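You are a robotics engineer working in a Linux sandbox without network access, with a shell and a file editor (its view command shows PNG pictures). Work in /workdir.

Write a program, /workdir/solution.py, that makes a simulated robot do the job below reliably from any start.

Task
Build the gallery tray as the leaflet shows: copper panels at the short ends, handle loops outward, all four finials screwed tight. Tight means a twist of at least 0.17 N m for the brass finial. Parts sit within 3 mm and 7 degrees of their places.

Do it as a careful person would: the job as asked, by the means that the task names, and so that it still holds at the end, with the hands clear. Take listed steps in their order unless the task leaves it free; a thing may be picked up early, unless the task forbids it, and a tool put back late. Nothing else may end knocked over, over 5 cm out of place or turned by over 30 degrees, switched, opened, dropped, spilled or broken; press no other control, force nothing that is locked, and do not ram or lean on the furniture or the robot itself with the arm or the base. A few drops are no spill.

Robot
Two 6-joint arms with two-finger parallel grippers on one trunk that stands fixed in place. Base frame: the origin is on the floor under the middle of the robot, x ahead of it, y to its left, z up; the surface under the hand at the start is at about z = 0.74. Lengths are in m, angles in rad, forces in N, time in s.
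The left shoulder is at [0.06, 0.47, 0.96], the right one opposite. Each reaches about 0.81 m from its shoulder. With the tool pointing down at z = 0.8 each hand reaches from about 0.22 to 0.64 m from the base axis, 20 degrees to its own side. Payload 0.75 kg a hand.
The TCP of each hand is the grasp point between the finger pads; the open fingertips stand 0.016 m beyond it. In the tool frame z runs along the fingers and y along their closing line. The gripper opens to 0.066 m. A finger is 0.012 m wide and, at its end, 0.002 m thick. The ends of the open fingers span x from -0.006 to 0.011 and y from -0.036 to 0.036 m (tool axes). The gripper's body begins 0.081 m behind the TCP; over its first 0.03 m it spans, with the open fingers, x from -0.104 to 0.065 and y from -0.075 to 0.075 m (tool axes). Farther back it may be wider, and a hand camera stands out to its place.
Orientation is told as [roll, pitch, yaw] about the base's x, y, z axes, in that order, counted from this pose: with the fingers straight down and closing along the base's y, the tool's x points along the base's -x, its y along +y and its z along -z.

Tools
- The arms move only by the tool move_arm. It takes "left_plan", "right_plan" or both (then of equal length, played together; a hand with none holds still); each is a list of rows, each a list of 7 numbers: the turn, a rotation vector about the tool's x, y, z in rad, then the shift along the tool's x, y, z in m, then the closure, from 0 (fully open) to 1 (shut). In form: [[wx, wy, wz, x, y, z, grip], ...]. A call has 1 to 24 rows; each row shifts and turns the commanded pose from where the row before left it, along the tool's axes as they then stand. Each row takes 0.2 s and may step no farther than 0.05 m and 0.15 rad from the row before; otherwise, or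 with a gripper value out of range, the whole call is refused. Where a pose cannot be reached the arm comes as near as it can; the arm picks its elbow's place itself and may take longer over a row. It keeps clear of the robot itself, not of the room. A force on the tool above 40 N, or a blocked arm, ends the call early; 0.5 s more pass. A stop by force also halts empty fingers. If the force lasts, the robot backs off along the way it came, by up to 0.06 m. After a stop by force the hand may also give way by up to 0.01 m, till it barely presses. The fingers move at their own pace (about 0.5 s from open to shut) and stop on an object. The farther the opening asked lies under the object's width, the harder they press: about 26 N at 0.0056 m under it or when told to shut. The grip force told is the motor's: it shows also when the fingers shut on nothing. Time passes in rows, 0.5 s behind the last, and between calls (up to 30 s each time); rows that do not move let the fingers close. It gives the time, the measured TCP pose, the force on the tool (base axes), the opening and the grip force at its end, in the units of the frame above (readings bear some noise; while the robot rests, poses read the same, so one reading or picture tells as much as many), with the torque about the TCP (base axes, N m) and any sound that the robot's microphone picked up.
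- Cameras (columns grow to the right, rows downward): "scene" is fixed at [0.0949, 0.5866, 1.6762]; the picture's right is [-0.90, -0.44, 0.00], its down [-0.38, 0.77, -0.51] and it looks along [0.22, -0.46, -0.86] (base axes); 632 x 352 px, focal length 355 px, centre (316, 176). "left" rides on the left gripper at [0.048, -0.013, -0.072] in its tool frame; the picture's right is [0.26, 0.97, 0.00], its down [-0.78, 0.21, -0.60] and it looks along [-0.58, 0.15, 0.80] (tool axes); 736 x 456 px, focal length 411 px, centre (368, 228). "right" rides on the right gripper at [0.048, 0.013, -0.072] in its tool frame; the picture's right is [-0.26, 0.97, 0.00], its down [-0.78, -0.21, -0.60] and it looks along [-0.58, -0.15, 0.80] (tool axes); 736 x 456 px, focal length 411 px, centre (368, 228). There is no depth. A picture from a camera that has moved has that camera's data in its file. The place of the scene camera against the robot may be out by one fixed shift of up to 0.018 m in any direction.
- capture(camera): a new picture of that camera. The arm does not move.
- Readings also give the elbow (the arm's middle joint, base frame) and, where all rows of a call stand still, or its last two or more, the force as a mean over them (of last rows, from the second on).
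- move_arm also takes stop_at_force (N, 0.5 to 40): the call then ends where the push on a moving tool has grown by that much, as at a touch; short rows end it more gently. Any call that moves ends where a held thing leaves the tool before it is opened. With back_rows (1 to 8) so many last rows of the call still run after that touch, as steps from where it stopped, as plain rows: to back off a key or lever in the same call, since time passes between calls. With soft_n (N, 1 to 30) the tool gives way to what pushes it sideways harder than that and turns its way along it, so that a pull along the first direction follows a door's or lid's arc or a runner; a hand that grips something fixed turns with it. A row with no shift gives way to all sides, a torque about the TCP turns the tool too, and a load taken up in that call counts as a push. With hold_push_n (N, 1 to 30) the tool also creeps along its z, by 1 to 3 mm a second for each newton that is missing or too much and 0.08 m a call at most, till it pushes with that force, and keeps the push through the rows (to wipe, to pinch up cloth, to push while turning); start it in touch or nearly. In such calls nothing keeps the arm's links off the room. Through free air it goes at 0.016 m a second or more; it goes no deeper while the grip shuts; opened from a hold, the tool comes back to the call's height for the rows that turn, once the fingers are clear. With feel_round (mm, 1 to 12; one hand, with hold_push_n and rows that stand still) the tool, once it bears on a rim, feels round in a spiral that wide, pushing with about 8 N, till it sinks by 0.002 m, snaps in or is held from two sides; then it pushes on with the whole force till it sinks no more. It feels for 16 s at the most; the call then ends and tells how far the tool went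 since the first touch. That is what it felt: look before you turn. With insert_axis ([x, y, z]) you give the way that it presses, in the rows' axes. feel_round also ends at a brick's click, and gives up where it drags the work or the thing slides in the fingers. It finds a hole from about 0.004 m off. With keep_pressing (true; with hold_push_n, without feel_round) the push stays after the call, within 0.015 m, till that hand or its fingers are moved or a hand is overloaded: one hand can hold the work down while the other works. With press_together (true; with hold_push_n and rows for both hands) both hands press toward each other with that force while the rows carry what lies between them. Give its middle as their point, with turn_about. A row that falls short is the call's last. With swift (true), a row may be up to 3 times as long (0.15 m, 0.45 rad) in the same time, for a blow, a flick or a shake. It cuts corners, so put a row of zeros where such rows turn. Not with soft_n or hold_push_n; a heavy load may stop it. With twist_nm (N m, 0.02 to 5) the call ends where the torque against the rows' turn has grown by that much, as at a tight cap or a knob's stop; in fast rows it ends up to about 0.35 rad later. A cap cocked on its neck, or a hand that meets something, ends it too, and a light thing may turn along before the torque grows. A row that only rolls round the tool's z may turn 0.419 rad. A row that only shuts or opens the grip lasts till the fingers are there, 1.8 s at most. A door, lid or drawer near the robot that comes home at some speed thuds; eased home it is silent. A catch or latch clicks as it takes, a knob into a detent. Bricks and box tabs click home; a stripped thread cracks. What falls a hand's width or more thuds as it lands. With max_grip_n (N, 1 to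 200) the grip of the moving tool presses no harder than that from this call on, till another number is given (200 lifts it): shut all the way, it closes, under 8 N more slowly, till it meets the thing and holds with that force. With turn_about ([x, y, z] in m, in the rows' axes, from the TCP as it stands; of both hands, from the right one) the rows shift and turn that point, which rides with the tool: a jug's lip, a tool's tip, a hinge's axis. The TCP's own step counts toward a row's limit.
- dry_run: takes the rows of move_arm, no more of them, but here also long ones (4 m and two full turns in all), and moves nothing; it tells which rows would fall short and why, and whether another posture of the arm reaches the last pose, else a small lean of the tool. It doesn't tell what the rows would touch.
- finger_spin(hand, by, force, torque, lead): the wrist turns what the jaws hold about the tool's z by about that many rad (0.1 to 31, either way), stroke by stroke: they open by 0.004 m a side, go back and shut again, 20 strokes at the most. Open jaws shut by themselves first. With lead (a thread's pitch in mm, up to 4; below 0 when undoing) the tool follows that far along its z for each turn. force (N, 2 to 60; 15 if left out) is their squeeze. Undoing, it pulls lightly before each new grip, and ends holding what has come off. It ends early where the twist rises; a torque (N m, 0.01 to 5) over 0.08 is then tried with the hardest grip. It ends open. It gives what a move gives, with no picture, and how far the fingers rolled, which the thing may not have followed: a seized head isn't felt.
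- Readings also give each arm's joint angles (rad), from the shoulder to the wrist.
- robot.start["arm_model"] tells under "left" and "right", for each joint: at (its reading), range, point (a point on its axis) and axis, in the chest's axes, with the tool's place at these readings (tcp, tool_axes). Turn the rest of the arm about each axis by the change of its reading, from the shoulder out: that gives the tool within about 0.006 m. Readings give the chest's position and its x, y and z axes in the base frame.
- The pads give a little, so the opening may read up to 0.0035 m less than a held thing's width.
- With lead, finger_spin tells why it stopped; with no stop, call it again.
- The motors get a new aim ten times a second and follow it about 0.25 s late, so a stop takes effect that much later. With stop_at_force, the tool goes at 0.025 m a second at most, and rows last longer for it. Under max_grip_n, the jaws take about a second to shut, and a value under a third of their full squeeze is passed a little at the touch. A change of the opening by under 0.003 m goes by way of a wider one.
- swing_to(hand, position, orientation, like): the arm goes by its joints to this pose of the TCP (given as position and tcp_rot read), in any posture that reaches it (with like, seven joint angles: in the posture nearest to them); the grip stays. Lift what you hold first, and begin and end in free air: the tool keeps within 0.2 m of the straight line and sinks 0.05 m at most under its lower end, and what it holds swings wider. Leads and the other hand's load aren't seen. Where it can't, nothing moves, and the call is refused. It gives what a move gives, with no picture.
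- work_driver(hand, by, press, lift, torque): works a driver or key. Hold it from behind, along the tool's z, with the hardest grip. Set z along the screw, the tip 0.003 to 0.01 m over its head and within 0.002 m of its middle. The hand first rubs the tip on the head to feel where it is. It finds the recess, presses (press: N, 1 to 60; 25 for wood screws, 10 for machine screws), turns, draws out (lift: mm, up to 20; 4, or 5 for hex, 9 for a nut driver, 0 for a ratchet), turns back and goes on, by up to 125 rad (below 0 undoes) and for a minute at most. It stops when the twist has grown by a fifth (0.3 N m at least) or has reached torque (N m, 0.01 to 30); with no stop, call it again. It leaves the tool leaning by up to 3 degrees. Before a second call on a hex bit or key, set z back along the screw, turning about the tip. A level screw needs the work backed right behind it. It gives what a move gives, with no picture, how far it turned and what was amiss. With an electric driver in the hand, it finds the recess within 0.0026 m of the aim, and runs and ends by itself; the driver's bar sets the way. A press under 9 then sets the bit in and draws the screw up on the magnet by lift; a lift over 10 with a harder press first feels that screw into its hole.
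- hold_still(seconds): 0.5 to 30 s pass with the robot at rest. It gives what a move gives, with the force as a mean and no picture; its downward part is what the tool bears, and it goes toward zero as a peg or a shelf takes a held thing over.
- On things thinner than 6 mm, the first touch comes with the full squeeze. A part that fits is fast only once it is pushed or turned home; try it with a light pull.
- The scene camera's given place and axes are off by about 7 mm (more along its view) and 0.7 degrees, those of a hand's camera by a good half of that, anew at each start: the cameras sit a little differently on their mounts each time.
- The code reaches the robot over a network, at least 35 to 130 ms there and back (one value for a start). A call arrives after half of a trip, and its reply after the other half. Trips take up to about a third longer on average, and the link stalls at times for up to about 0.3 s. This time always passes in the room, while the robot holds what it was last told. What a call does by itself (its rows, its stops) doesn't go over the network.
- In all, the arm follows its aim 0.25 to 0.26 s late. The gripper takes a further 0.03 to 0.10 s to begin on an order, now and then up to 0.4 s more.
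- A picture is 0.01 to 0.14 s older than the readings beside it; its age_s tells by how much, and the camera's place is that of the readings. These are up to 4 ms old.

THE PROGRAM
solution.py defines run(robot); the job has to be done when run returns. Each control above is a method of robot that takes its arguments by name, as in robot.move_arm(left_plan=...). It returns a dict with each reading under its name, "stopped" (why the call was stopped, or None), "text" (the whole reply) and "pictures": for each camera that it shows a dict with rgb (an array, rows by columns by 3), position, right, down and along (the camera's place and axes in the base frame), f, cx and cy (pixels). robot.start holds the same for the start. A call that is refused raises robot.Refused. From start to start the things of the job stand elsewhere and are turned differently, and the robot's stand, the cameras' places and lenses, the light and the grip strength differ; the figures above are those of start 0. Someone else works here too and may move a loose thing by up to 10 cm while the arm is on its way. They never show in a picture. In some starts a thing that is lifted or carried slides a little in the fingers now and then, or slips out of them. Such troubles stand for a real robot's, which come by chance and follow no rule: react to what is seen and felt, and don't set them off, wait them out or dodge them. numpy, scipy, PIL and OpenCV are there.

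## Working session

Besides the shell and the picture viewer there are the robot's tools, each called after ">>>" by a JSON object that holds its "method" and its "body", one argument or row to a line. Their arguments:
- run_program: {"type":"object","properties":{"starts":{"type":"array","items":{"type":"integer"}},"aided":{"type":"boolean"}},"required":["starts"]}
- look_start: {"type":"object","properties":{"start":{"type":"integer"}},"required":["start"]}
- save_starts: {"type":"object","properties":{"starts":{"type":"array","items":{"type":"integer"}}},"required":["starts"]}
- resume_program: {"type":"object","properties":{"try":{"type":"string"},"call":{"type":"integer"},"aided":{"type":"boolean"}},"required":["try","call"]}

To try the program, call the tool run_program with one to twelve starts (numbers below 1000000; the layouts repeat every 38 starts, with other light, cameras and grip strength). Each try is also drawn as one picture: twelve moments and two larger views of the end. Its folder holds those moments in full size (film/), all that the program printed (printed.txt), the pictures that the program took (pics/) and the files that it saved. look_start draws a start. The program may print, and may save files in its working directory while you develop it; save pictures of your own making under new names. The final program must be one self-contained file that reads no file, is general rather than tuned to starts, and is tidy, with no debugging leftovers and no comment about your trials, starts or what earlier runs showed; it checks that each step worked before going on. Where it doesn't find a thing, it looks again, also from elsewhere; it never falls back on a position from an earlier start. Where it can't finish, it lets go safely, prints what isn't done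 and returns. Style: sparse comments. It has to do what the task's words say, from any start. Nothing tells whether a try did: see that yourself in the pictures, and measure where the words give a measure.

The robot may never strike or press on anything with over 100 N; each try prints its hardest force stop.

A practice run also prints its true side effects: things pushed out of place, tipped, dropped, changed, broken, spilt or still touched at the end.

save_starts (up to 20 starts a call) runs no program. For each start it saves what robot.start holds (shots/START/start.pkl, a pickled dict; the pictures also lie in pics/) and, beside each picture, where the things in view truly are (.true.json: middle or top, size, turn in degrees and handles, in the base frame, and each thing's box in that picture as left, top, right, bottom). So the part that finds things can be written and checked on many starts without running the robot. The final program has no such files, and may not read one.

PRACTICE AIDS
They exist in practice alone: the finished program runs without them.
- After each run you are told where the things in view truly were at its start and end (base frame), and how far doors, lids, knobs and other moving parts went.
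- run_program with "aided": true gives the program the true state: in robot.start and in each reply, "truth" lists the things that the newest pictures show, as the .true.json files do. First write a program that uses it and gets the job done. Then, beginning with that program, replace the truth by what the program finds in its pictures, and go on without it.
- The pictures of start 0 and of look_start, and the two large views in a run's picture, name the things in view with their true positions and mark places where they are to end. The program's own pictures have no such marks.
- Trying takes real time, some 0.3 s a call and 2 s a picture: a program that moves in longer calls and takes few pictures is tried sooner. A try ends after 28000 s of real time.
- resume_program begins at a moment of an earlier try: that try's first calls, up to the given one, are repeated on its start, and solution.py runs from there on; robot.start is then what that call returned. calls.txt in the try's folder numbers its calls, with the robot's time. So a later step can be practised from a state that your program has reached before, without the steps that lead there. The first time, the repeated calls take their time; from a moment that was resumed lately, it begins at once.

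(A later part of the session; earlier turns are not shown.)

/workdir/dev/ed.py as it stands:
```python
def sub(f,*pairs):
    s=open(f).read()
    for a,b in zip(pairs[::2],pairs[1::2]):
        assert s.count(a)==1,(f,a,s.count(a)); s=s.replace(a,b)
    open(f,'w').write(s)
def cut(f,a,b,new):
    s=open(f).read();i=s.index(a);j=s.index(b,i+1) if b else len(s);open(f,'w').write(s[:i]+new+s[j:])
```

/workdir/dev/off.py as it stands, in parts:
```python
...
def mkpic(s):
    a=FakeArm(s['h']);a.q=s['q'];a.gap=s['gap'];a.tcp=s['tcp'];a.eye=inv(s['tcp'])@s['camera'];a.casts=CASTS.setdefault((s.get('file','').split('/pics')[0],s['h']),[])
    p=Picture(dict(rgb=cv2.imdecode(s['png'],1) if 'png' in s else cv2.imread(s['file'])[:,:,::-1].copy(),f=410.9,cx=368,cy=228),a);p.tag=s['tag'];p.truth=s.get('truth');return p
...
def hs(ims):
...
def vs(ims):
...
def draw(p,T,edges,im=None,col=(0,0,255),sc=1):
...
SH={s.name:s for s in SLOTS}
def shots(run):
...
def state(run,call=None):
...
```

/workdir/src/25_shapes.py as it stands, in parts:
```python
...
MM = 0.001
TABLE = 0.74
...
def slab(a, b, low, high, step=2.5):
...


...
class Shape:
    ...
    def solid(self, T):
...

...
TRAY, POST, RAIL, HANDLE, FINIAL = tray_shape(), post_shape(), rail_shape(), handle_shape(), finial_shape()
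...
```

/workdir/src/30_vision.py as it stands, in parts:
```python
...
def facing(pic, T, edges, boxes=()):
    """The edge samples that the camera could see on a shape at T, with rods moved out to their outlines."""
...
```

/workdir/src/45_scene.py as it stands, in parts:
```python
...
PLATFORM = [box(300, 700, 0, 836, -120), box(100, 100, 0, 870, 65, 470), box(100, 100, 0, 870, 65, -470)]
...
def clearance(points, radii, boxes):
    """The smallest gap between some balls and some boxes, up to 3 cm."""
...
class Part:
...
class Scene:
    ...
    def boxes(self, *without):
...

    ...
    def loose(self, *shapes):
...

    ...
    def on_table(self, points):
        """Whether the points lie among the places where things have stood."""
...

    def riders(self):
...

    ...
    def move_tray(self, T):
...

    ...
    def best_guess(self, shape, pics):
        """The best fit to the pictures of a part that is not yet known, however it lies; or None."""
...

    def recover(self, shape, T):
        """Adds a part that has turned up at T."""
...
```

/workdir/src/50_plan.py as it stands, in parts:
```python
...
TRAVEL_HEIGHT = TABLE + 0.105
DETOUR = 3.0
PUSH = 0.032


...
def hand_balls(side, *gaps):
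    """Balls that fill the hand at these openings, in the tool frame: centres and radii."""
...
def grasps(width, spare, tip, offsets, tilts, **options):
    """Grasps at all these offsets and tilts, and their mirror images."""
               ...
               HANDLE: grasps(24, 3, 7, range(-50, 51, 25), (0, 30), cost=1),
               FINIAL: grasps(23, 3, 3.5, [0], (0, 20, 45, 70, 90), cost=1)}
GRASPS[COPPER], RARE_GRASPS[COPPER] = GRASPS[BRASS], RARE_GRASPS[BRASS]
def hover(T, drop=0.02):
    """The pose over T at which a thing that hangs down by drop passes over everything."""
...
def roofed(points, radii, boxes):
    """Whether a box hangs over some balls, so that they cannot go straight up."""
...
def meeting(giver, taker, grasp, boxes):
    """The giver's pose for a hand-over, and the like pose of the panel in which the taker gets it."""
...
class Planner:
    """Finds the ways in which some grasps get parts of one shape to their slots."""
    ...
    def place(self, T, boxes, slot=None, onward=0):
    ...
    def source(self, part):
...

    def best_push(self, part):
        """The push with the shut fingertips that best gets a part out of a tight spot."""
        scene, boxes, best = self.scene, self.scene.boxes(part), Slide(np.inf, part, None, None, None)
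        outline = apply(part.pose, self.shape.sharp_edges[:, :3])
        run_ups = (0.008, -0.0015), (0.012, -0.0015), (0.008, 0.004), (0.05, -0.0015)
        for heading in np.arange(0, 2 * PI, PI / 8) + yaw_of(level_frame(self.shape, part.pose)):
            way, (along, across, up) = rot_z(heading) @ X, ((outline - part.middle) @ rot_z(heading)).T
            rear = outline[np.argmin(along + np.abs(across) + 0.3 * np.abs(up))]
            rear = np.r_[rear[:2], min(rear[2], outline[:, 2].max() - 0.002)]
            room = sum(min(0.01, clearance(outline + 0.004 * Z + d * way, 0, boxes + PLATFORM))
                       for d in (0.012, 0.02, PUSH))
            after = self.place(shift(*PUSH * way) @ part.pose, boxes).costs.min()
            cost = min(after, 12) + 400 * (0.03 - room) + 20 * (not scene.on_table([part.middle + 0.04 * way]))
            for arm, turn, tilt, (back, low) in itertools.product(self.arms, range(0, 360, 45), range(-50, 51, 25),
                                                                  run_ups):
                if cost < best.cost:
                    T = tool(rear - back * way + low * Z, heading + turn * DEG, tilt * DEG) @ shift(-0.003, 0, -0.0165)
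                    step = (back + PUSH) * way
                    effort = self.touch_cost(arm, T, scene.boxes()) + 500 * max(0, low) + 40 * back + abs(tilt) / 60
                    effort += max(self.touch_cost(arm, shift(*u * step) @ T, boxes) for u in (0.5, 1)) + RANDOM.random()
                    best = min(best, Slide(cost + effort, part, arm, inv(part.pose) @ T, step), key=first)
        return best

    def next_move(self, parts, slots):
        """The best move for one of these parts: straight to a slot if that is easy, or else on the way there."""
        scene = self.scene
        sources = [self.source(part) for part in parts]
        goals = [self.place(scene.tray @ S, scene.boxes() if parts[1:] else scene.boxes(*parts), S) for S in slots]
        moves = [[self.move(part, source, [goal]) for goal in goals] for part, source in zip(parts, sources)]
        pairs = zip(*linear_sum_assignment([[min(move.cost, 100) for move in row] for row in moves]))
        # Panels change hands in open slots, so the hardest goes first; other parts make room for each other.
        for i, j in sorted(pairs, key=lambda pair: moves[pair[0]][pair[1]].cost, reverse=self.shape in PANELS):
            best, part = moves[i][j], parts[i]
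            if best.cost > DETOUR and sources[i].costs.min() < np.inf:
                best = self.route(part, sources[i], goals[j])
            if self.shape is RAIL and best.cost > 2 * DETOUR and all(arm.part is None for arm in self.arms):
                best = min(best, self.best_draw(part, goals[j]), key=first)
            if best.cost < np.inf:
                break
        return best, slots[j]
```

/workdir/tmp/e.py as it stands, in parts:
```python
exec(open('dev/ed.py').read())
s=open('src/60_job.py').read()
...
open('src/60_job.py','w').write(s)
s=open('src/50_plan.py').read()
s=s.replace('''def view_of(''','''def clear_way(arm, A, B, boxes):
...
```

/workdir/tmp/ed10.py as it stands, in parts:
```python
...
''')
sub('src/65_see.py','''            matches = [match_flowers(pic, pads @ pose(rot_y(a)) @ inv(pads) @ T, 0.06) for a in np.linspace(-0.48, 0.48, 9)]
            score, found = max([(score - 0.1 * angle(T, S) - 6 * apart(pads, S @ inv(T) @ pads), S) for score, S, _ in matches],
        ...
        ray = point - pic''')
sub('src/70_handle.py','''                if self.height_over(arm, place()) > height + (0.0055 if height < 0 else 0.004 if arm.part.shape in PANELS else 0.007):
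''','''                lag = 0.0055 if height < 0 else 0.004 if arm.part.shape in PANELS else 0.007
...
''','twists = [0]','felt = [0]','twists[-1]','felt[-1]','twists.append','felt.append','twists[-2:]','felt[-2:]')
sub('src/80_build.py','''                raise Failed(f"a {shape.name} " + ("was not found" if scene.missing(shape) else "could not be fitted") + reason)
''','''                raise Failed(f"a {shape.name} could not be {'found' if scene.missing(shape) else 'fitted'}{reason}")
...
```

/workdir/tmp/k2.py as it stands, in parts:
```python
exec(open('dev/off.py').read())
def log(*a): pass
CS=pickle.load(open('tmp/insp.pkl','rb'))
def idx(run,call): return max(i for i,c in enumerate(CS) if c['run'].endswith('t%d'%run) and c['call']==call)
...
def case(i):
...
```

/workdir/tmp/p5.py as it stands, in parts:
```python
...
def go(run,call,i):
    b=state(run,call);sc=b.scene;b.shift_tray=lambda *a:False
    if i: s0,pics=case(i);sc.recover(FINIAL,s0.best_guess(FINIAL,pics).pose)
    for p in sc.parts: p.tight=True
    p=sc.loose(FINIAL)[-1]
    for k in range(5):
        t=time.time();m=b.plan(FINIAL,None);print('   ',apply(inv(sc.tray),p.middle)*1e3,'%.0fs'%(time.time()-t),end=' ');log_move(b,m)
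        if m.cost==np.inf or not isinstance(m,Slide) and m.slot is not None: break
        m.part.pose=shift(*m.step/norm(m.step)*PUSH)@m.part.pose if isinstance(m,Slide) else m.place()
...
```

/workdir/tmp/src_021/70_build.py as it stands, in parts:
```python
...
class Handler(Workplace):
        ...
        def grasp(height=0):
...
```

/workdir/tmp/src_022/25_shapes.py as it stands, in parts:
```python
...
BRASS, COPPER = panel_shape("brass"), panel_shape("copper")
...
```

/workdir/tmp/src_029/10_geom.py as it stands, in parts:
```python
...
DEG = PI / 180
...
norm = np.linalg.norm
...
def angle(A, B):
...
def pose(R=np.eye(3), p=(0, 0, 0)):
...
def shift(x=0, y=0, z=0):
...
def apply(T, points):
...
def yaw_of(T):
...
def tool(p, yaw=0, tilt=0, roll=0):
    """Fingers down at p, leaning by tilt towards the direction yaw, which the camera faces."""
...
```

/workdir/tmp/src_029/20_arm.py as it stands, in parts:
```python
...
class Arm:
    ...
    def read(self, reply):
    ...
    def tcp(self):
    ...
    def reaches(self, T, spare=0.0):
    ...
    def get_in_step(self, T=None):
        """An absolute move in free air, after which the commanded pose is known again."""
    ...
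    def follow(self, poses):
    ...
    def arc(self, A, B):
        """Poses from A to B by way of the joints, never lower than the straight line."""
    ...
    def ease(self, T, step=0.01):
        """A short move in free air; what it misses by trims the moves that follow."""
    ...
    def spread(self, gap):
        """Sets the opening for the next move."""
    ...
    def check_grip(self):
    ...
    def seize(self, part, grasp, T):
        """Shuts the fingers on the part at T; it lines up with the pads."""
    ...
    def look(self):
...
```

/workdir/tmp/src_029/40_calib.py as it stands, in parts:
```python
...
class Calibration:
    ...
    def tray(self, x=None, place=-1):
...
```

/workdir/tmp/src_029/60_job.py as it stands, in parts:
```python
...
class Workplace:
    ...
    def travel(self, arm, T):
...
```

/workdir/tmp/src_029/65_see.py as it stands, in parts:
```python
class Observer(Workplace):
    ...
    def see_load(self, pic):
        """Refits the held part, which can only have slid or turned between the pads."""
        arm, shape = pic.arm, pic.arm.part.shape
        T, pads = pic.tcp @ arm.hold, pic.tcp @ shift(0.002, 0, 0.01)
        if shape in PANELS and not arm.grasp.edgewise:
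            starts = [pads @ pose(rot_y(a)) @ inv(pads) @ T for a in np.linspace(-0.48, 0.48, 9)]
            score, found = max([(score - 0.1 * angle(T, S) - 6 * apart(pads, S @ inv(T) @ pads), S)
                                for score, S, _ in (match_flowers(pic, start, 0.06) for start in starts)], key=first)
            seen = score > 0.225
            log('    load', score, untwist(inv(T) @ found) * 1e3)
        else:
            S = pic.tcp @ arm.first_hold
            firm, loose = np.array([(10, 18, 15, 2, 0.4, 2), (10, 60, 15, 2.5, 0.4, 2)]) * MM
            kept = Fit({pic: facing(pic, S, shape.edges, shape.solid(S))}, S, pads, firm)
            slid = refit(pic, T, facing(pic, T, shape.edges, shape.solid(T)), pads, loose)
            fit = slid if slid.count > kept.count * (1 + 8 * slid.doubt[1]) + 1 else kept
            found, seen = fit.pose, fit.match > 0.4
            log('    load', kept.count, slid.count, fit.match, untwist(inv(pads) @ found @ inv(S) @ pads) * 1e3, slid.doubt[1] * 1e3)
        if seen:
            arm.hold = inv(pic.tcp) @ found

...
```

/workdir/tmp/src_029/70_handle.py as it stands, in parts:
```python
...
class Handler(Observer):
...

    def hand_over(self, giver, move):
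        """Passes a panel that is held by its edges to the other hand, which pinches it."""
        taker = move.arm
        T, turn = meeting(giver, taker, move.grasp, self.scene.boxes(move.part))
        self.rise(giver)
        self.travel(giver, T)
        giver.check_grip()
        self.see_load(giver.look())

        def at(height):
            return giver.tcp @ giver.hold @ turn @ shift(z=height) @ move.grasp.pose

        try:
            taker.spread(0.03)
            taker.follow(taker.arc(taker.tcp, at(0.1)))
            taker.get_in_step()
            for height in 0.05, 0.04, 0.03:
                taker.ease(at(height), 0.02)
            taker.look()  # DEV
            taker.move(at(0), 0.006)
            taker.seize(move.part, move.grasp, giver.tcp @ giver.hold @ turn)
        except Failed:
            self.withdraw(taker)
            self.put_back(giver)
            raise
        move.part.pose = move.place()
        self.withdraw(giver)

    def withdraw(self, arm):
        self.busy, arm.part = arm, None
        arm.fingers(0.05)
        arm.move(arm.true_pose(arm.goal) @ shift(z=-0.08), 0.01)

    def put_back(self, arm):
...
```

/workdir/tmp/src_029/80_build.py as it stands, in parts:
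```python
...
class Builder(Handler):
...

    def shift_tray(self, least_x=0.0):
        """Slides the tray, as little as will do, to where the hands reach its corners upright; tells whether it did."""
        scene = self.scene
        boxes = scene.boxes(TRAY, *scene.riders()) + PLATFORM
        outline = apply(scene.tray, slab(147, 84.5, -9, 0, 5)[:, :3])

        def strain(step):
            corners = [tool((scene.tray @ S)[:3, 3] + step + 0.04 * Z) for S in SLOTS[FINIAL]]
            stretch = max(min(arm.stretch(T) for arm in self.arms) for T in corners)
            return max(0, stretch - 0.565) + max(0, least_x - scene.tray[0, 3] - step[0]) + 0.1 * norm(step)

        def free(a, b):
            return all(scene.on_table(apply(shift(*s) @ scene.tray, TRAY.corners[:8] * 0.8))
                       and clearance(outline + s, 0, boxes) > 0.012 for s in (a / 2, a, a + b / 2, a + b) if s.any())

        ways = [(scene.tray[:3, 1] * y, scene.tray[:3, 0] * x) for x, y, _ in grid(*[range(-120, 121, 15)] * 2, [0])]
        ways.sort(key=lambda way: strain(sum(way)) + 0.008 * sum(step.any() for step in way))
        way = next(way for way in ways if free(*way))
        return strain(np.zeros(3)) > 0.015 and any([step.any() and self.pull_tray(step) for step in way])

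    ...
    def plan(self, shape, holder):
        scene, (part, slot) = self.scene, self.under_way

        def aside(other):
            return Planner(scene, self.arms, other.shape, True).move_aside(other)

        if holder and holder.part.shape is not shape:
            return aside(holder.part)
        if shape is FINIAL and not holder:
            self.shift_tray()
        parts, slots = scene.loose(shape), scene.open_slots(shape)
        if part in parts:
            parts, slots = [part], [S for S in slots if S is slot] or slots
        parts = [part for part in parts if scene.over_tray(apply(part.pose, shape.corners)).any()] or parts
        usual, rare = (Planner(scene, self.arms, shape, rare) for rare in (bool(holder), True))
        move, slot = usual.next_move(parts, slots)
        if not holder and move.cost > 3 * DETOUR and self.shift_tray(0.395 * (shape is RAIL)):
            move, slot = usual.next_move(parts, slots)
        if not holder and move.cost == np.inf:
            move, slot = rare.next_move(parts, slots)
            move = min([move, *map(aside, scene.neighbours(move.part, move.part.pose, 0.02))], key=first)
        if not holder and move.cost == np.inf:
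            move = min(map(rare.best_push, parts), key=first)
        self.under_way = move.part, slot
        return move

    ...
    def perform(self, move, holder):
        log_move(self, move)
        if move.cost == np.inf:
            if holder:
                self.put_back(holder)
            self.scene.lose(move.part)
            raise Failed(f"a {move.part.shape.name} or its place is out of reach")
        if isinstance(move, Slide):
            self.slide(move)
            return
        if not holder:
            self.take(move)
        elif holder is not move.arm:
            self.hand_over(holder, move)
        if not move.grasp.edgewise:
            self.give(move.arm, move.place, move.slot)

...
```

```bash
cd /workdir && export OMP_NUM_THREADS=1 && cat > tmp/p9.py <<'E'
exec(open('tmp/p5.py').read().split('def go')[0])
b=state('029_start1171');sc=b.scene;s0,pics=case(idx(1171,1301));sc.recover(FINIAL,s0.best_guess(FINIAL,pics).pose);p=sc.loose(FINIAL)[-1];T0=p.pose.copy();M0=p.middle
pl=Planner(sc,b.arms,FINIAL,True);print('axis',p.pose[:3,2])
for P in (236,-41),(245,-10),(251,-69),(260,-38),(230,-75):
    p.pose=shift(P[0]/1e3-M0[0],P[1]/1e3-M0[1])@T0;s=pl.source(p)
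    print(P,[(b.arms[i].name,pl.grasps[j].tilt,round(s.costs[i,j],1)) for i,j in zip(*np.nonzero(s.costs<99))])
b=state('028_start1167',1151);sc=b.scene;s0,pics=case(next(i for i,c in enumerate(CS) if c['run'].endswith('028_start1167') and c['call']>1150));sc.recover(FINIAL,s0.best_guess(FINIAL,pics).pose);p=sc.loose(FINIAL)[-1]
a=b.arms[1];boxes=sc.boxes(p)
for d in .07,.05,.03,0,-.03,-.06:
  o=[]
  for yaw,tilt in itertools.product((0,180),(-50,50,-40,40)):
    T=tool(p.middle+d*sc.tray[:3,1],yaw_of(sc.tray)+yaw*DEG,tilt*DEG)@shift(-.003,0,-.0165)
    if T[1,2]<0: continue
    c,r=hand_balls(a.side,0);B=apply(T,c)+.003*Z
    o.append((yaw,tilt,a.reaches(T),a.reaches(hover(T)),round(clearance(B,r,boxes)*1e3),round(((B[:,2]-r).min()-TABLE)*1e3),roofed(B,r,boxes)))
  print(d,o)
E
python3 tmp/p9.py
```

```text
axis [-0.79 -0.43 -0.45]
(236, -41) []
(245, -10) []
(251, -69) []
(260, -38) []
(230, -75) []
0.07 [(0, 50, False, True, 18, 9, False), (0, 40, True, True, 17, 10, False), (180, -50, False, True, 18, -2, False), (180, -40, False, True, 17, 10, False)]
0.05 [(0, 50, False, True, 13, 9, False), (0, 40, True, True, 7, 10, False), (180, -50, False, True, 18, -2, False), (180, -40, True, True, 13, 10, False)]
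0.03 [(0, 50, False, True, 6, 9, True), (0, 40, True, True, -3, 10, True), (180, -50, False, True, 18, -2, True), (180, -40, True, True, 10, 10, True)]
0 [(0, 50, True, True, 6, 9, True), (0, 40, True, True, -3, 10, True), (180, -50, True, True, 18, -2, True), (180, -40, True, True, 10, 10, True)]
-0.03 [(0, 50, True, True, 6, 9, True), (0, 40, True, True, -3, 10, True), (180, -50, True, True, 18, -2, True), (180, -40, True, True, 10, 10, True)]
-0.06 [(0, 50, True, True, 6, 9, False), (0, 40, True, True, -3, 10, True), (180, -50, True, True, 18, -2, False), (180, -40, True, True, 10, 10, False)]
```

```bash
cd /workdir && export OMP_NUM_THREADS=1 && python3 - <<'E'
exec(open('dev/ed.py').read())
old=open('tmp/src_029/50_plan.py').read();old=old[old.index("    def best_push(self, part):"):old.index("    def next_move(")]
cut('src/50_plan.py',"    def best_push(self, part):","    def next_move(",old)
sub('src/50_plan.py',"DETOUR = 3.0\nPUSH = 0.032\n","DETOUR = 3.0\n","(0, 20, 45, 70, 90), cost=1)}","(0, 20, 45, 70, 90, 115), cost=1)}")
sub('src/80_build.py','''    def shift_tray(self, least_x=0.0):
        """Slides the tray, as little as will do, to where the hands reach its corners upright; tells whether it did."""
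''','''    def shift_tray(self, least_x=0.0, crowded=()):
        """Slides the tray, as little as will do, to where the hands reach its corners upright; tells whether it did.

        It is kept as far out as least_x, and away from the crowded parts.
        """
''','''            return max(0, stretch - 0.565) + max(0, least_x - scene.tray[0, 3] - step[0]) + 0.1 * norm(step)
''','''            lacks = [stretch - 0.565, least_x - scene.tray[0, 3] - step[0]]
            lacks += [0.07 - norm(outline + step - part.middle, axis=1).min() for part in crowded]
            return np.maximum(lacks, 0).sum() + 0.1 * norm(step)
''','''        if not holder and move.cost == np.inf:
            move = min(map(rare.best_push, parts), key=first)
''','''        if not holder and move.cost == np.inf and self.shift_tray(crowded={move.part} - set(scene.riders())):
            move, slot = rare.next_move(parts, slots)
        if not holder and move.cost == np.inf:
            move = min(map(rare.best_push, parts), key=first)
''')
sub('tmp/p5.py',"b.shift_tray=lambda *a:False","b.pull_tray=lambda s:(print('PULL',s*1e3),sc.move_tray(shift(*s)@sc.tray),1)[2]","    p=sc.loose(FINIAL)[-1]\n","    p=min(sc.loose(FINIAL),key=lambda p:norm(p.middle-sc.tray[:3,3]));b.under_way=p,None\n")
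E
python3 tmp/p5.py
```

```text
PULL [  -9.76 -104.55    0.  ]
    [-61.87  11.56   0.31] 2s MOVE finial 27.17167542635498 right [360.44 -90.78 750.34] SLIDE [  0.  -0. -10.] [-21.31  -2.59  32.07] [ 17.03 -36.19   0.  ]Traceback (most recent call last):
  File "/workdir/tmp/p5.py", line 14, in <module>
    go('028_start1167',1151,next(i for i,c in enumerate(CS) if c['run'].endswith('028_start1167') and c['call']>1150))
    ~~^^^^^^^^^^^^^^^^^^^^^^^^^^^^^^^^^^^^^^^^^^^^^^^^^^^^^^^^^^^^^^^^^^^^^^^^^^^^^^^^^^^^^^^^^^^^^^^^^^^^^^^^^^^^^^^^
  File "/workdir/tmp/p5.py", line 13, in go
    m.part.pose=shift(*m.step/norm(m.step)*PUSH)@m.part.pose if isinstance(m,Slide) else m.place()
                                           ^^^^
NameError: name 'PUSH' is not defined
```

```bash
cd /workdir && export OMP_NUM_THREADS=1 && python3 - <<'E'
exec(open('dev/ed.py').read())
sub('src/80_build.py','''            return all(scene.on_table(apply(shift(*s) @ scene.tray, TRAY.corners[:8] * 0.8))
                       and clearance(outline + s, 0, boxes) > 0.012 for s in (a / 2, a, a + b / 2, a + b) if s.any())
''','''            return all(scene.on_table(apply(shift(*s) @ scene.tray, TRAY.corners[:8] * 0.8))
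                       and clearance(outline + s, 0, boxes) > min(0.012, norm(s) / 2)
                       for s in [*np.linspace(0, a, 6), *np.linspace(a, a + b, 6)] if s.any())
''')
sub('tmp/p5.py',"*PUSH","*.032")
E
python3 tmp/p5.py
```

```text
    [-166.87   11.56    0.31] 2s NOMOVE finial [360.44 -90.78 750.34]
    [-168.79  -29.7     3.64] 2s MOVE finial 16.707175548700313 right [ 400.39 -101.11  753.86] SLIDE [-3.83  6.64 -6.43] [-26.12   0.88  22.7 ] [-34.65 -19.98   0.  ]
    [-187.5    -3.74    3.63] 5s MOVE finial 14.184834505736248 right [ 349.09 -130.25  751.99] [355.  30. 762.] t70 x0 w23/29 RELAY
    [-187.5    -3.74    3.63] 5s MOVE finial 21.25209284075077 left [366.35  21.81 762.  ] [250.  30. 752.] t90 x0 w23/29 RELAY
    [-187.5    -3.74    3.63] 3s MOVE finial 11.798212967060763 left [251.42  43.93 752.  ] [385.  30. 750.] t55 x0 w23/37 RELAY
    [-187.5    -3.74    3.63] 0s MOVE finial 0.9977140151472937 left [385.  30. 764.] [462.77 187.86 803.19] t0 x0 w23/37 
    [-231.5   -24.16   -1.06] 6s MOVE finial 15.634436453571505 right [ 418.34 -230.56  749.14] [280. -30. 752.] t115 x0 w23/29 RELAY
    [-27.35 128.15   1.79] 3s MOVE finial 8.242060762908524 left [281.   -16.04 752.  ] [295. 150. 740.] t-45 x0 w23/37 RELAY
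    [139.27 126.06   3.76] 0s MOVE finial 0.5702629116309633 left [295. 150. 754.] [357.37 131.22 803.24] t0 x0 w23/37 
PULL [29.98  1.09  0.  ]
PULL [  1.64 -44.97  -0.01]
    [-72.22 159.75  -0.65] 10s MOVE finial 23.40448602606759 left [235.83 -40.78 749.4 ] [265.  30. 752.] t-115 x0 w23/29 RELAY
    [-16.55 128.02   1.93] 3s MOVE finial 11.872578634179071 right [265.51  16.01 752.  ] [ 310. -150.  740.] t-45 x0 w23/37 RELAY
    [-184.07   89.6     3.96] 3s MOVE finial 5.048285762111597 right [ 310. -150.  754.] [400.  30. 750.] t15 x0 w23/37 RELAY
    [-7.46 -6.89 13.92] 0s MOVE finial 1.0329060811462156 left [400.  30. 764.] [325.83 159.84 803.11] t0 x0 w23/37 
```

```bash
cd /workdir && export OMP_NUM_THREADS=1 && cat > tmp/p9.py <<'E'
exec(open('tmp/p5.py').read().split('def go')[0])
b=state('029_start1167',1162);sc=scene=b.scene
boxes = scene.boxes(TRAY, *scene.riders()) + PLATFORM
outline = apply(scene.tray, slab(147, 84.5, -9, 0, 5)[:, :3])
for d in (0,-.015,-.03,-.045,-.06):
  s=sc.tray[:3,0]*d;print(s,scene.on_table(apply(shift(*s) @ scene.tray, TRAY.corners[:8] * 0.8)),[round(clearance(outline+s,0,[x])*1e3) for x in boxes])
cv2.imwrite('tmp/a.png',top(sc,k=600))
E
python3 tmp/p9.py
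```

```text
[ 0.  0. -0.] True [30, 30, 10, 13, 22, 30, 30, 30, 30, 30, 30]
[-0.   -0.01  0.  ] True [30, 30, 0, 2, 11, 24, 30, 30, 30, 30, 30]
[-0.   -0.03  0.  ] True [30, 30, 0, 2, 11, 9, 20, 29, 30, 30, 30]
[-0.   -0.04  0.  ] True [30, 30, 11, 15, 23, 0, 5, 14, 30, 30, 30]
[-0.01 -0.06  0.  ] True [30, 30, 26, 30, 30, 0, 0, 0, 30, 30, 30]
```

View /workdir/tmp/a.png

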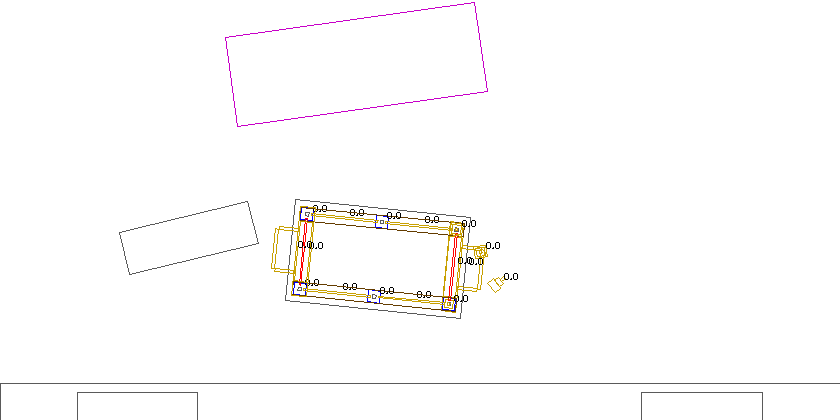

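```bash
cd /workdir && export OMP_NUM_THREADS=1 && python3 - <<'E'
exec(open('dev/ed.py').read())
sub('src/80_build.py',"[0.07 - norm(outline + step - part.middle, axis=1).min() for","[3 * (0.07 - norm(outline + step - part.middle, axis=1).min()) for")
sub('src/65_see.py','''            firm, loose = np.array([(10, 18, 15, 2, 0.4, 2), (10, 60, 15, 2.5, 0.4, 2)]) * MM
''','''            swing = 300 if arm.grasp.edgewise else 60
            firm, loose = np.array([(10, 18, 15, 2, 0.4, 2), (10, swing, 15, 2.5, 0.4, 2)]) * MM
''')
E
python3 tmp/p5.py | head -9
cat > tmp/e9.py <<'E'
exec(open('dev/off.py').read())
import types
out=[]
def log(*a): out.append(a)
ims=[]
for run in sorted(glob.glob('runs/02[789]_start1???')):
  S=shots(run)
  for k,s in enumerate(S):
    if s['tag']=='hand_over' and s['held'] and 'file' in s:
        p=mkpic(s);a=p.arm;a.part=Part(SH[s['held']],np.eye(4));a.hold=a.first_hold=s['hold'];a.grasp=types.SimpleNamespace(edgewise=True)
        Observer.see_load(None,p);M0,M=(apply(p.tcp@h,BRASS.middle) for h in (s['hold'],a.hold))
        Q=min([np.array(t['centre']) for t in s['truth'] if 'panel' in t['name']]+[np.zeros(3)],key=lambda Q:norm(Q-M))
        o=out[-1]
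        if o[3]<.55 or abs(o[4][1])>60:
            print(run[5:].replace('start',''),k,o[1],o[2],round(o[3],2),o[4].round(),'err',(norm(M0-Q)*1e3).round(),(norm(M-Q)*1e3).round())
            T=p.tcp@a.hold;ims.append(cv2.resize(draw(p,T,facing(p,T,BRASS.edges,BRASS.solid(T)))[:400,170:570],(200,200),interpolation=cv2.INTER_AREA))
print(len(out))
cv2.imwrite('tmp/a.png',vs([hs(ims[i:i+6]) for i in range(0,len(ims),6)][-3:]))
E
python3 tmp/e9.py
```

```text
PULL [-14.94   1.39   0.  ]
PULL [ 2.79 29.87 -0.  ]
    [-196.87   -3.44    0.31] 2s MOVE finial 3.638984580062496 right [360.44 -90.78 750.34] SLIDE [-0.2   4.22 -9.06] [-10.68  17.5   29.31] [39.96  1.88  0.  ]
PULL [-29.87   2.79   0.  ]
    [-192.4   -65.13    0.31] 5s MOVE finial 14.674373572656762 right [392.4  -89.27 750.34] [370. -90. 752.] t90 x0 w23/29 RELAY
    [-202.2   -55.01    1.96] 3s MOVE finial 10.13435175289464 right [381.42 -98.1  752.  ] [460. -60. 740.] t45 x0 w23/37 RELAY
    [-156.97 -129.71    3.96] 3s MOVE finial 4.782000125436041 right [460. -60. 754.] [340.  60. 750.] t15 x0 w23/37 RELAY
    [-48.64   0.92  13.97] 0s MOVE finial 1.0109062477259532 left [340.  60. 764.] [294.82 238.61 803.03] t0 x0 w23/37 
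PULL [-14.92   1.52   0.01]
029_1140 122 16 47 0.87 [-7. 66. -1. -4. -0.  4.] err 6.0 1.0
029_1185 182 14 11 0.28 [ 1. -1. -1.  0. -0. -0.] err 45.0 45.0
029_1185 193 20 93 0.79 [ -5. 375.   5.  -4.  -0.   2.] err 18.0 5.0
029_1185 198 19 100 0.84 [  3. 348.   4.  -2.  -0.   1.] err 17.0 5.0
029_1185 203 18 96 0.81 [ -2. 438.   3.  -3.  -0.   3.] err 21.0 5.0
029_1185 208 17 99 0.83 [  3. 469.   0.  -2.  -0.   3.] err 22.0 4.0
029_1185 213 16 48 0.4 [-16. 574. -33.  -1.   0.   1.] err 25.0 25.0
029_1185 218 22 93 0.8 [  5. 335.   9.  -2.  -0.   2.] err 17.0 5.0
029_1185 223 13 35 0.31 [  2. 674.   8.  -0.   0.   5.] err 26.0 26.0
029_1185 228 21 94 0.79 [  0. 234.   7.  -2.  -0.   2.] err 13.0 4.0
62
```

View /workdir/tmp/a.png

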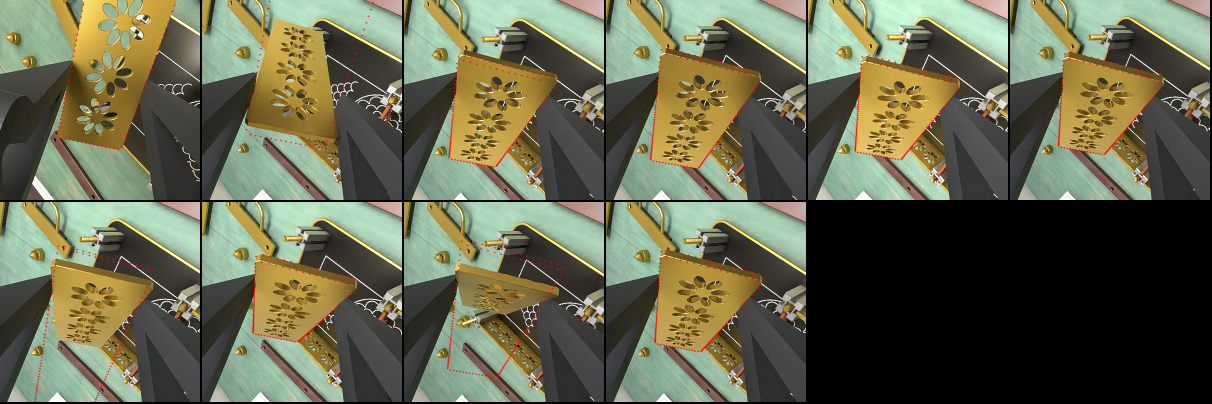

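```bash
cd /workdir && export OMP_NUM_THREADS=1 && python3 - <<'E'
exec(open('dev/ed.py').read())
sub('src/65_see.py',"swing = 300 if","swing = 400 if")
cut('src/70_handle.py',"    def hand_over(self, giver, move):","    def withdraw(self, arm):",'''    def offer(self, giver, taker, grasp):
        """Holds a panel out to the other hand; returns the pose in which that is to get it."""
        for _ in range(3):
            T, turn = meeting(giver, taker, grasp, self.scene.boxes(giver.part))
            self.travel(giver, T)
            giver.check_grip()
            before = giver.hold
            self.see_load(giver.look())
            if angle(before, giver.hold) < 0.1:
                break
        return giver.tcp @ giver.hold @ turn

    def hand_over(self, giver, move):
        """Passes a panel that is held by its edges to the other hand, which pinches it."""
        taker, part, grasp = move.arm, move.part, move.grasp
        try:
            T = self.offer(giver, taker, grasp)
            taker.spread(0.03)
            taker.follow(taker.arc(taker.tcp, T @ shift(z=0.1) @ grasp.pose))
            taker.get_in_step()
            for height in 0.05, 0.04, 0.03:
                taker.ease(T @ shift(z=height) @ grasp.pose, 0.02)
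            taker.look()  # DEV
            taker.move(T @ grasp.pose, 0.006)
            taker.seize(part, grasp, T)
        except Failed:
            giver.setbacks.append(part.pose @ giver.grasp.pose)
            self.withdraw(taker)
            self.put_back(giver)
            raise
        part.pose = move.place()
        self.withdraw(giver)

''')
E
grep -h -A1 "load" runs/02[789]_start1*/log.txt | grep -E "gap +[0-3]" | awk '{$1=$2=$3="";print}' | head -40 | tr '\n' ';'; python3 tmp/e9.py | cut -c1-80
```

```text
029_1140 122 16 47 0.87 [-7. 66. -1. -4. -0.  4.] err 6.0 1.0
029_1185 182 14 16 0.28 [ 1. -1. -1.  0. -0. -0.] err 45.0 45.0
029_1185 193 20 101 0.85 [-11. 360.   8.  -2.  -0.   2.] err 18.0 4.0
029_1185 198 19 98 0.82 [ -1. 346.   5.  -1.  -0.   1.] err 17.0 4.0
029_1185 203 18 99 0.84 [  6. 440.   1.  -3.  -0.   2.] err 21.0 5.0
029_1185 208 17 94 0.79 [ -2. 471.   3.  -2.  -0.   2.] err 22.0 4.0
029_1185 213 16 45 0.38 [ -8. 577. -16.  -0.   1.   0.] err 25.0 25.0
029_1185 218 22 94 0.81 [  3. 334.   8.  -3.  -0.   2.] err 17.0 5.0
029_1185 223 13 44 0.38 [  4. 742.   7.   0.  -0.   7.] err 26.0 26.0
029_1185 228 21 97 0.82 [ -0. 233.   6.  -2.  -0.   2.] err 13.0 4.0
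62
```

```bash
cd /workdir && export OMP_NUM_THREADS=1 && for r in 029_start1171 029_start1167 028_start1167 028_start1171; do echo $r $(ls runs/$r | grep state_ | sed 's/state_//; s/.pkl//' | sort -n | tail -14); done; ls dev; cat dev/e16.py 2>/dev/null | head -20; sed -n '1297p;1298p' runs/029_start1171/calls.txt | cut -c1-100; python3 dev/mock.py 3 2>&1 | tail -3 | cut -c1-600
```

```text
029_start1171 1029 1044 1092 1163 1178 1264 1275 1286 1298 1382 1456 1528 1608 1697
029_start1167 873 887 914 929 941 1032 1045 1057 1104 1162 1168 1194 1290 1307
028_start1167 798 822 836 848 936 949 961 1048 1063 1151 1162 1243 1311 1379
028_start1171 730 817 905 920 937 1016 1031 1045 1144 1233 1307 1379 1453 1525
cal1.py
cal2.py
cal3.py
cal4.py
dump.py
e10.py
e11.py
e12.py
e13.py
e14.py
e15.py
e16.py
e17.py
e18.py
e3.py
e4.py
e4a.py
e5.py
e6.py
e7.py
e8.py
e9.py
ed.py
final.py
grid.py
hooks.py
lag.py
lag2.py
lay.py
lib0.py
mock.py
mont.py
off.py
paper.py
parfit.py
plot.py
reach.py
rect.py
show.py
sim.py
stats.py
sv.py
vis0.py

def run(robot):
    import traceback
    b = Builder(robot); L, R = b.arms
    try:
        for a in b.arms: a.get_in_step(parked(a))
        for giver, taker in ((L, R), (R, L))[:1 + (START == 0)]:
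          for gx, gt, tx, tt in ((-25, 0, 25, 0), (-15, 0, 15, 0), (25, 0, -25, 0), (-20, 20, 20, -10), (20, -10, -20, 20)):
            s = giver.side
            # panel frame: x along length, z toward the taker
            P = pose(rot_x(s * PI / 4), (0.33, 0, 0.9)) @ shift(z=-0.0195)
            Tt = P @ tool((tx * MM, 0, 0.035), 0, tt * DEG)
            Tg = P @ shift(z=0.0195) @ pose(rot_x(-s * PI / 2)) @ tool((gx * MM, 0, 0.014), 0, gt * DEG)
            log('CASE', giver.name, gx, gt, tx, tt, giver.reaches(Tg), taker.reaches(Tt), giver.motors(Tg), taker.motors(Tt))
            try:
                giver.spread(0.039); giver.follow(giver.arc(giver.true_pose(giver.goal), Tg)); giver.ease(Tg)
                taker.spread(0.03); taker.follow(taker.arc(taker.true_pose(taker.goal), Tt @ shift(z=-0.1)))
                for d in (0.06, 0.04, 0.02, 0.01, 0):
                    taker.move(Tt @ shift(z=-d)); log('   at', d, untwist(inv(Tt) @ taker.tcp) * 1e3, (giver.tcp - Tg)[:3, 3] * 1e3, taker.force, taker.reply['text'][:150].replace('\n', ' | '))
                if gx == -15: robot.capture(camera='scene')
1297 2080.7 s move_arm
1298 2082.4 s move_arm
post 0.4 l t0; post 0.4 l t0; post 0.5 l t-10; post 0.6 l t10; post 0.9 l t20; post> 3.6 l t0; post 0.4 r t0; bras 1.1 l t-30; bras 0.1 l t0; bras 0.1 l t0; bras 0.1 l t0; copp> 3.6 l t0; copp 0.5 r t-10; copp 0.1 l t0; rail 0.7 r t15; PULL [44.75 -4.7  -0.  ] rail 1.1099913183111743 left
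rail 4.5 slide r [ 60 -40] @207,53; rail 0.5 r t0; hand 0.2 r t0; hand> 5.2 r t0; hand 0.7 l t0; fini 0.5 r t0; fini 1.1 r t0; fini> 5.3 r t30; fini 0.5 l t0; fini> 4.8 r t15; fini 0.8 l t0; 
calls 729 rows 3642 pics 159 [True, True, True, True]
```

```bash
cd /workdir && ls && ls src dev && wc -l src/*.py && cat dev/e17.py && cat dev/e18.py && cat dev/hooks.py && ls runs | tail -30
```

```text
__pycache__
dev
pics
runs
shots
solution.py
src
start0
tmp
dev:
cal1.py
cal2.py
cal3.py
cal4.py
dump.py
e10.py
e11.py
e12.py
e13.py
e14.py
e15.py
e16.py
e17.py
e18.py
e3.py
e4.py
e4a.py
e5.py
e6.py
e7.py
e8.py
e9.py
ed.py
final.py
grid.py
hooks.py
lag.py
lag2.py
lay.py
lib0.py
mock.py
mont.py
off.py
paper.py
parfit.py
plot.py
reach.py
rect.py
show.py
sim.py
stats.py
sv.py
vis0.py

src:
10_geom.py
20_arm.py
25_shapes.py
30_vision.py
40_calib.py
45_scene.py
50_plan.py
60_job.py
65_see.py
70_handle.py
80_build.py
   146 src/10_geom.py
   206 src/20_arm.py
   178 src/25_shapes.py
   402 src/30_vision.py
   126 src/40_calib.py
   227 src/45_scene.py
   319 src/50_plan.py
    98 src/60_job.py
   140 src/65_see.py
   344 src/70_handle.py
   154 src/80_build.py
  2340 total

def emulate_drops(b):
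    rng = np.random.default_rng(START); _take = b.take; left = {POST: 2, BRASS: 2, COPPER: 1, RAIL: 1, HANDLE: 2, FINIAL: 2}
    def take(m):
        DROP[0] = None; _take(m)
        if left[m.part.shape] and m.part.slot is None and not m.grasp.edgewise and rng.random() < (0.3 if m.part.shape is POST else 0.5):
            left[m.part.shape] -= 1; DROP[0] = rng.uniform(0.04, 0.4)
    b.take = take
_run = run; _init3 = Builder.__init__
def _init4(b, robot):
    _init3(b, robot)
    if 1000 <= START < 2000: emulate_drops(b)
Builder.__init__ = _init4
def run(robot):
    import traceback
    try: _run(robot)
    except Exception: log('CRASH', traceback.format_exc())
    b = JOB[0]
    log('END', {s.name: len(b.scene.open_slots(s)) for s in SLOTS if b.scene.open_slots(s)}, sum(p.tight for p in b.scene.parts), mem())

def run(robot):
    import traceback
    robot.start = pickle.load(open('/workdir/shots/224/start.pkl', 'rb'))
    b = Builder(robot)
    try:
        b.survey()
        b.scene.leads.append(np.array([0.22, 0.22, TABLE]))
        b.seek()
        global PATIENCE
        PATIENCE = 12
        b.build(POST)
    except Exception: log('CRASH', traceback.format_exc())
    b.clear_hands()

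# ---- dev hooks
import pickle, os, time, sys, re
np.set_printoptions(precision=1, suppress=True, linewidth=200)
_LOGF = open('log.txt', 'a', buffering=1)
CALLS = []; NOW = [0, 0]
def log(*a): print('[%d %ds p%d]' % (len(CALLS), NOW[0], NOW[1] - 1), *[('%.3g' % v if isinstance(v, (float, np.floating)) else v) for v in a], file=_LOGF)
class Rec:
    def __init__(s, robot):
        s._r = robot; s.start = robot.start; s.Refused = robot.Refused; s.f = open('calls.pkl', 'wb'); s.n = 0
        pickle.dump(robot.start, s.f)
    def __getattr__(s, k):
        def f(**kw):
            try: r = getattr(s._r, k)(**kw)
            except s.Refused as e:
                pickle.dump((k, kw, str(e)), s.f); s.f.flush(); log('REFUSED', k, e); raise
            c = dict(r); c['pictures'] = {n: {a: b for a, b in p.items() if a != 'rgb'} for n, p in r['pictures'].items()}
            CALLS.append(k); pickle.dump((k, kw, c), s.f); s.f.flush(); NOW[0] = r.get('time') or NOW[0]
            if r.get('truth'): s.truth = r['truth']
            ex = {a: b for a, b in c.items() if not a.startswith(('left_', 'right_', 'chest', 'left joints', 'right joints')) and a not in ('pictures', 'truth', 'text', 'time', 'taken', 'stops so far') and b}
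            if ex: log('  reply', k, ex)
            return r
        return f
_SHOTF = open('shots.pkl', 'wb'); _look = Arm.look
def _shot(arm):
    p = _look(arm); NOW[1] += 1
    pickle.dump(dict(tag=sys._getframe(1).f_code.co_name, h=arm.name, call=len(CALLS), camera=p.camera, tcp=p.tcp, gap=p.gap, q=p.q, hold=arm.hold, held=arm.part and arm.part.shape.name, truth=arm.robot.__dict__.get('truth'),
                     scene=JOB and JOB[0].scene and (JOB[0].scene.tray, [(q.shape.name, q.pose, q.slot is not None) for q in JOB[0].scene.parts if q is not arm.part])), _SHOTF); _SHOTF.flush(); return p
Arm.look = _shot
JOB = []; _init = Workplace.__init__
def _init2(self, robot): JOB.append(self); _init(self, Rec(robot))
Workplace.__init__ = _init2
def save_state(b):
    sc=b.scene
    pickle.dump(dict(tray=sc.tray,leaflet=sc.leaflet,rack=sc.rack,leads=sc.leads,held=[a.part is not None for a in b.arms],footing=sc.footing,x=b.calx,mounts=[a.mount for a in b.arms],busy=b.arms.index(b.busy),
        parts=[(p.shape.name,p.pose,None if p.slot is None else [S is p.slot for S in SLOTS[p.shape]].index(True)) for p in sc.parts]),open('state_%d.pkl'%len(CALLS),'wb'))
def load_state(b,f):
    d=pickle.load(open(f,'rb'));sc=b.scene=Scene(d['tray']);sc.leaflet,sc.rack,sc.footing,b.calx=d['leaflet'],d['rack'],d['footing'],d['x'];SH={s.name:s for s in SLOTS}
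    for i,a in enumerate(b.arms): a.mount=d['mounts'][i];a.calibrate(d['x'][18*i:18*i+18]);a.get_in_step()
    b.busy=b.arms[d['busy']];sc.leads=d.get('leads',[]) or [d['last']]*(d.get('last') is not None)
    for n,T,k in d['parts']: sc.parts.append(Part(SH[n],T));sc.parts[-1].slot=None if k is None else SLOTS[SH[n]][k]
def log_move(b,m):
    if m.cost==np.inf: log('NOMOVE',m.part.shape.name,m.part.middle*1e3)
    elif isinstance(m,Slide): log('MOVE',m.part.shape.name,m.cost,m.arm.name,m.part.middle*1e3,'SLIDE',(m.part.pose@m.touch)[:3,2]*10,m.touch[:3,3]*1e3,m.step*1e3)
    else: g=m.grasp;log('MOVE',m.part.shape.name,m.cost,m.arm.name,m.part.middle*1e3,m.place()[:3,3]*1e3,'t%d x%d w%d/%d'%(g.tilt,g.x,g.width*1e3,g.opening*1e3),'EDGE' if g.edgewise else 'RELAY'*(m.slot is None))
START=int(os.getcwd().split('start')[-1].split('_')[0]) if 'start' in os.getcwd() else 0
def resume(robot, run, call):
    first = pickle.load(open('/workdir/runs/%s/calls.pkl' % run, 'rb'))
    robot.start = {**first, **robot.start, 'pictures': first['pictures'], 'arm_model': first['arm_model']}
    b = Builder(robot); load_state(b, '/workdir/runs/%s/state_%d.pkl' % (run, call)); return b

DROP = [None]; _send = Arm.send
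def _send2(arm, aims):
    if DROP[0] is None or not arm.part: return _send(arm, aims)
    P = np.array([arm.aim[:3, 3]] + [T[:3, 3] for T in aims]); s = np.cumsum(norm(np.diff(P, axis=0), axis=1))
    if s[-1] < DROP[0]: DROP[0] -= s[-1]; return _send(arm, aims)
    k = int((s >= DROP[0]).argmax()); DROP[0] = None; rows = []
    for i, T in enumerate(aims[:k + 2]):
        rows.append([*untwist(inv(arm.aim) @ T).tolist(), 1.0 if i < k else float(1 - (arm.gap + 0.005) / OPEN)]); arm.aim = T
    arm.robot.move_arm(**{arm.name + '_plan': rows[:24]}); arm.read(arm.robot.move_arm(**{arm.name + '_plan': [[0] * 6 + [1]]}))
    log('DEVDROP', arm.part.shape.name, arm.tcp[:3, 3] * 1e3)
    arm.lose_step(); arm.trim = np.zeros(6); raise Failed('dev drop')
Arm.send = _send2
def mem():
    import resource; return int(resource.getrusage(resource.RUSAGE_SELF).ru_maxrss / 1024), int(time.process_time())
027_start230
027_start231
027_start234
027_start241
027_start248
027_start249
028_start1140
028_start1143
028_start1145
028_start1149
028_start1150
028_start1154
028_start1157
028_start1160
028_start1163
028_start1167
028_start1171
028_start1176
029_start1140
029_start1143
029_start1145
029_start1149
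029_start1150
029_start1154
029_start1157
029_start1160
029_start1167
029_start1171
029_start1180
029_start1185
```

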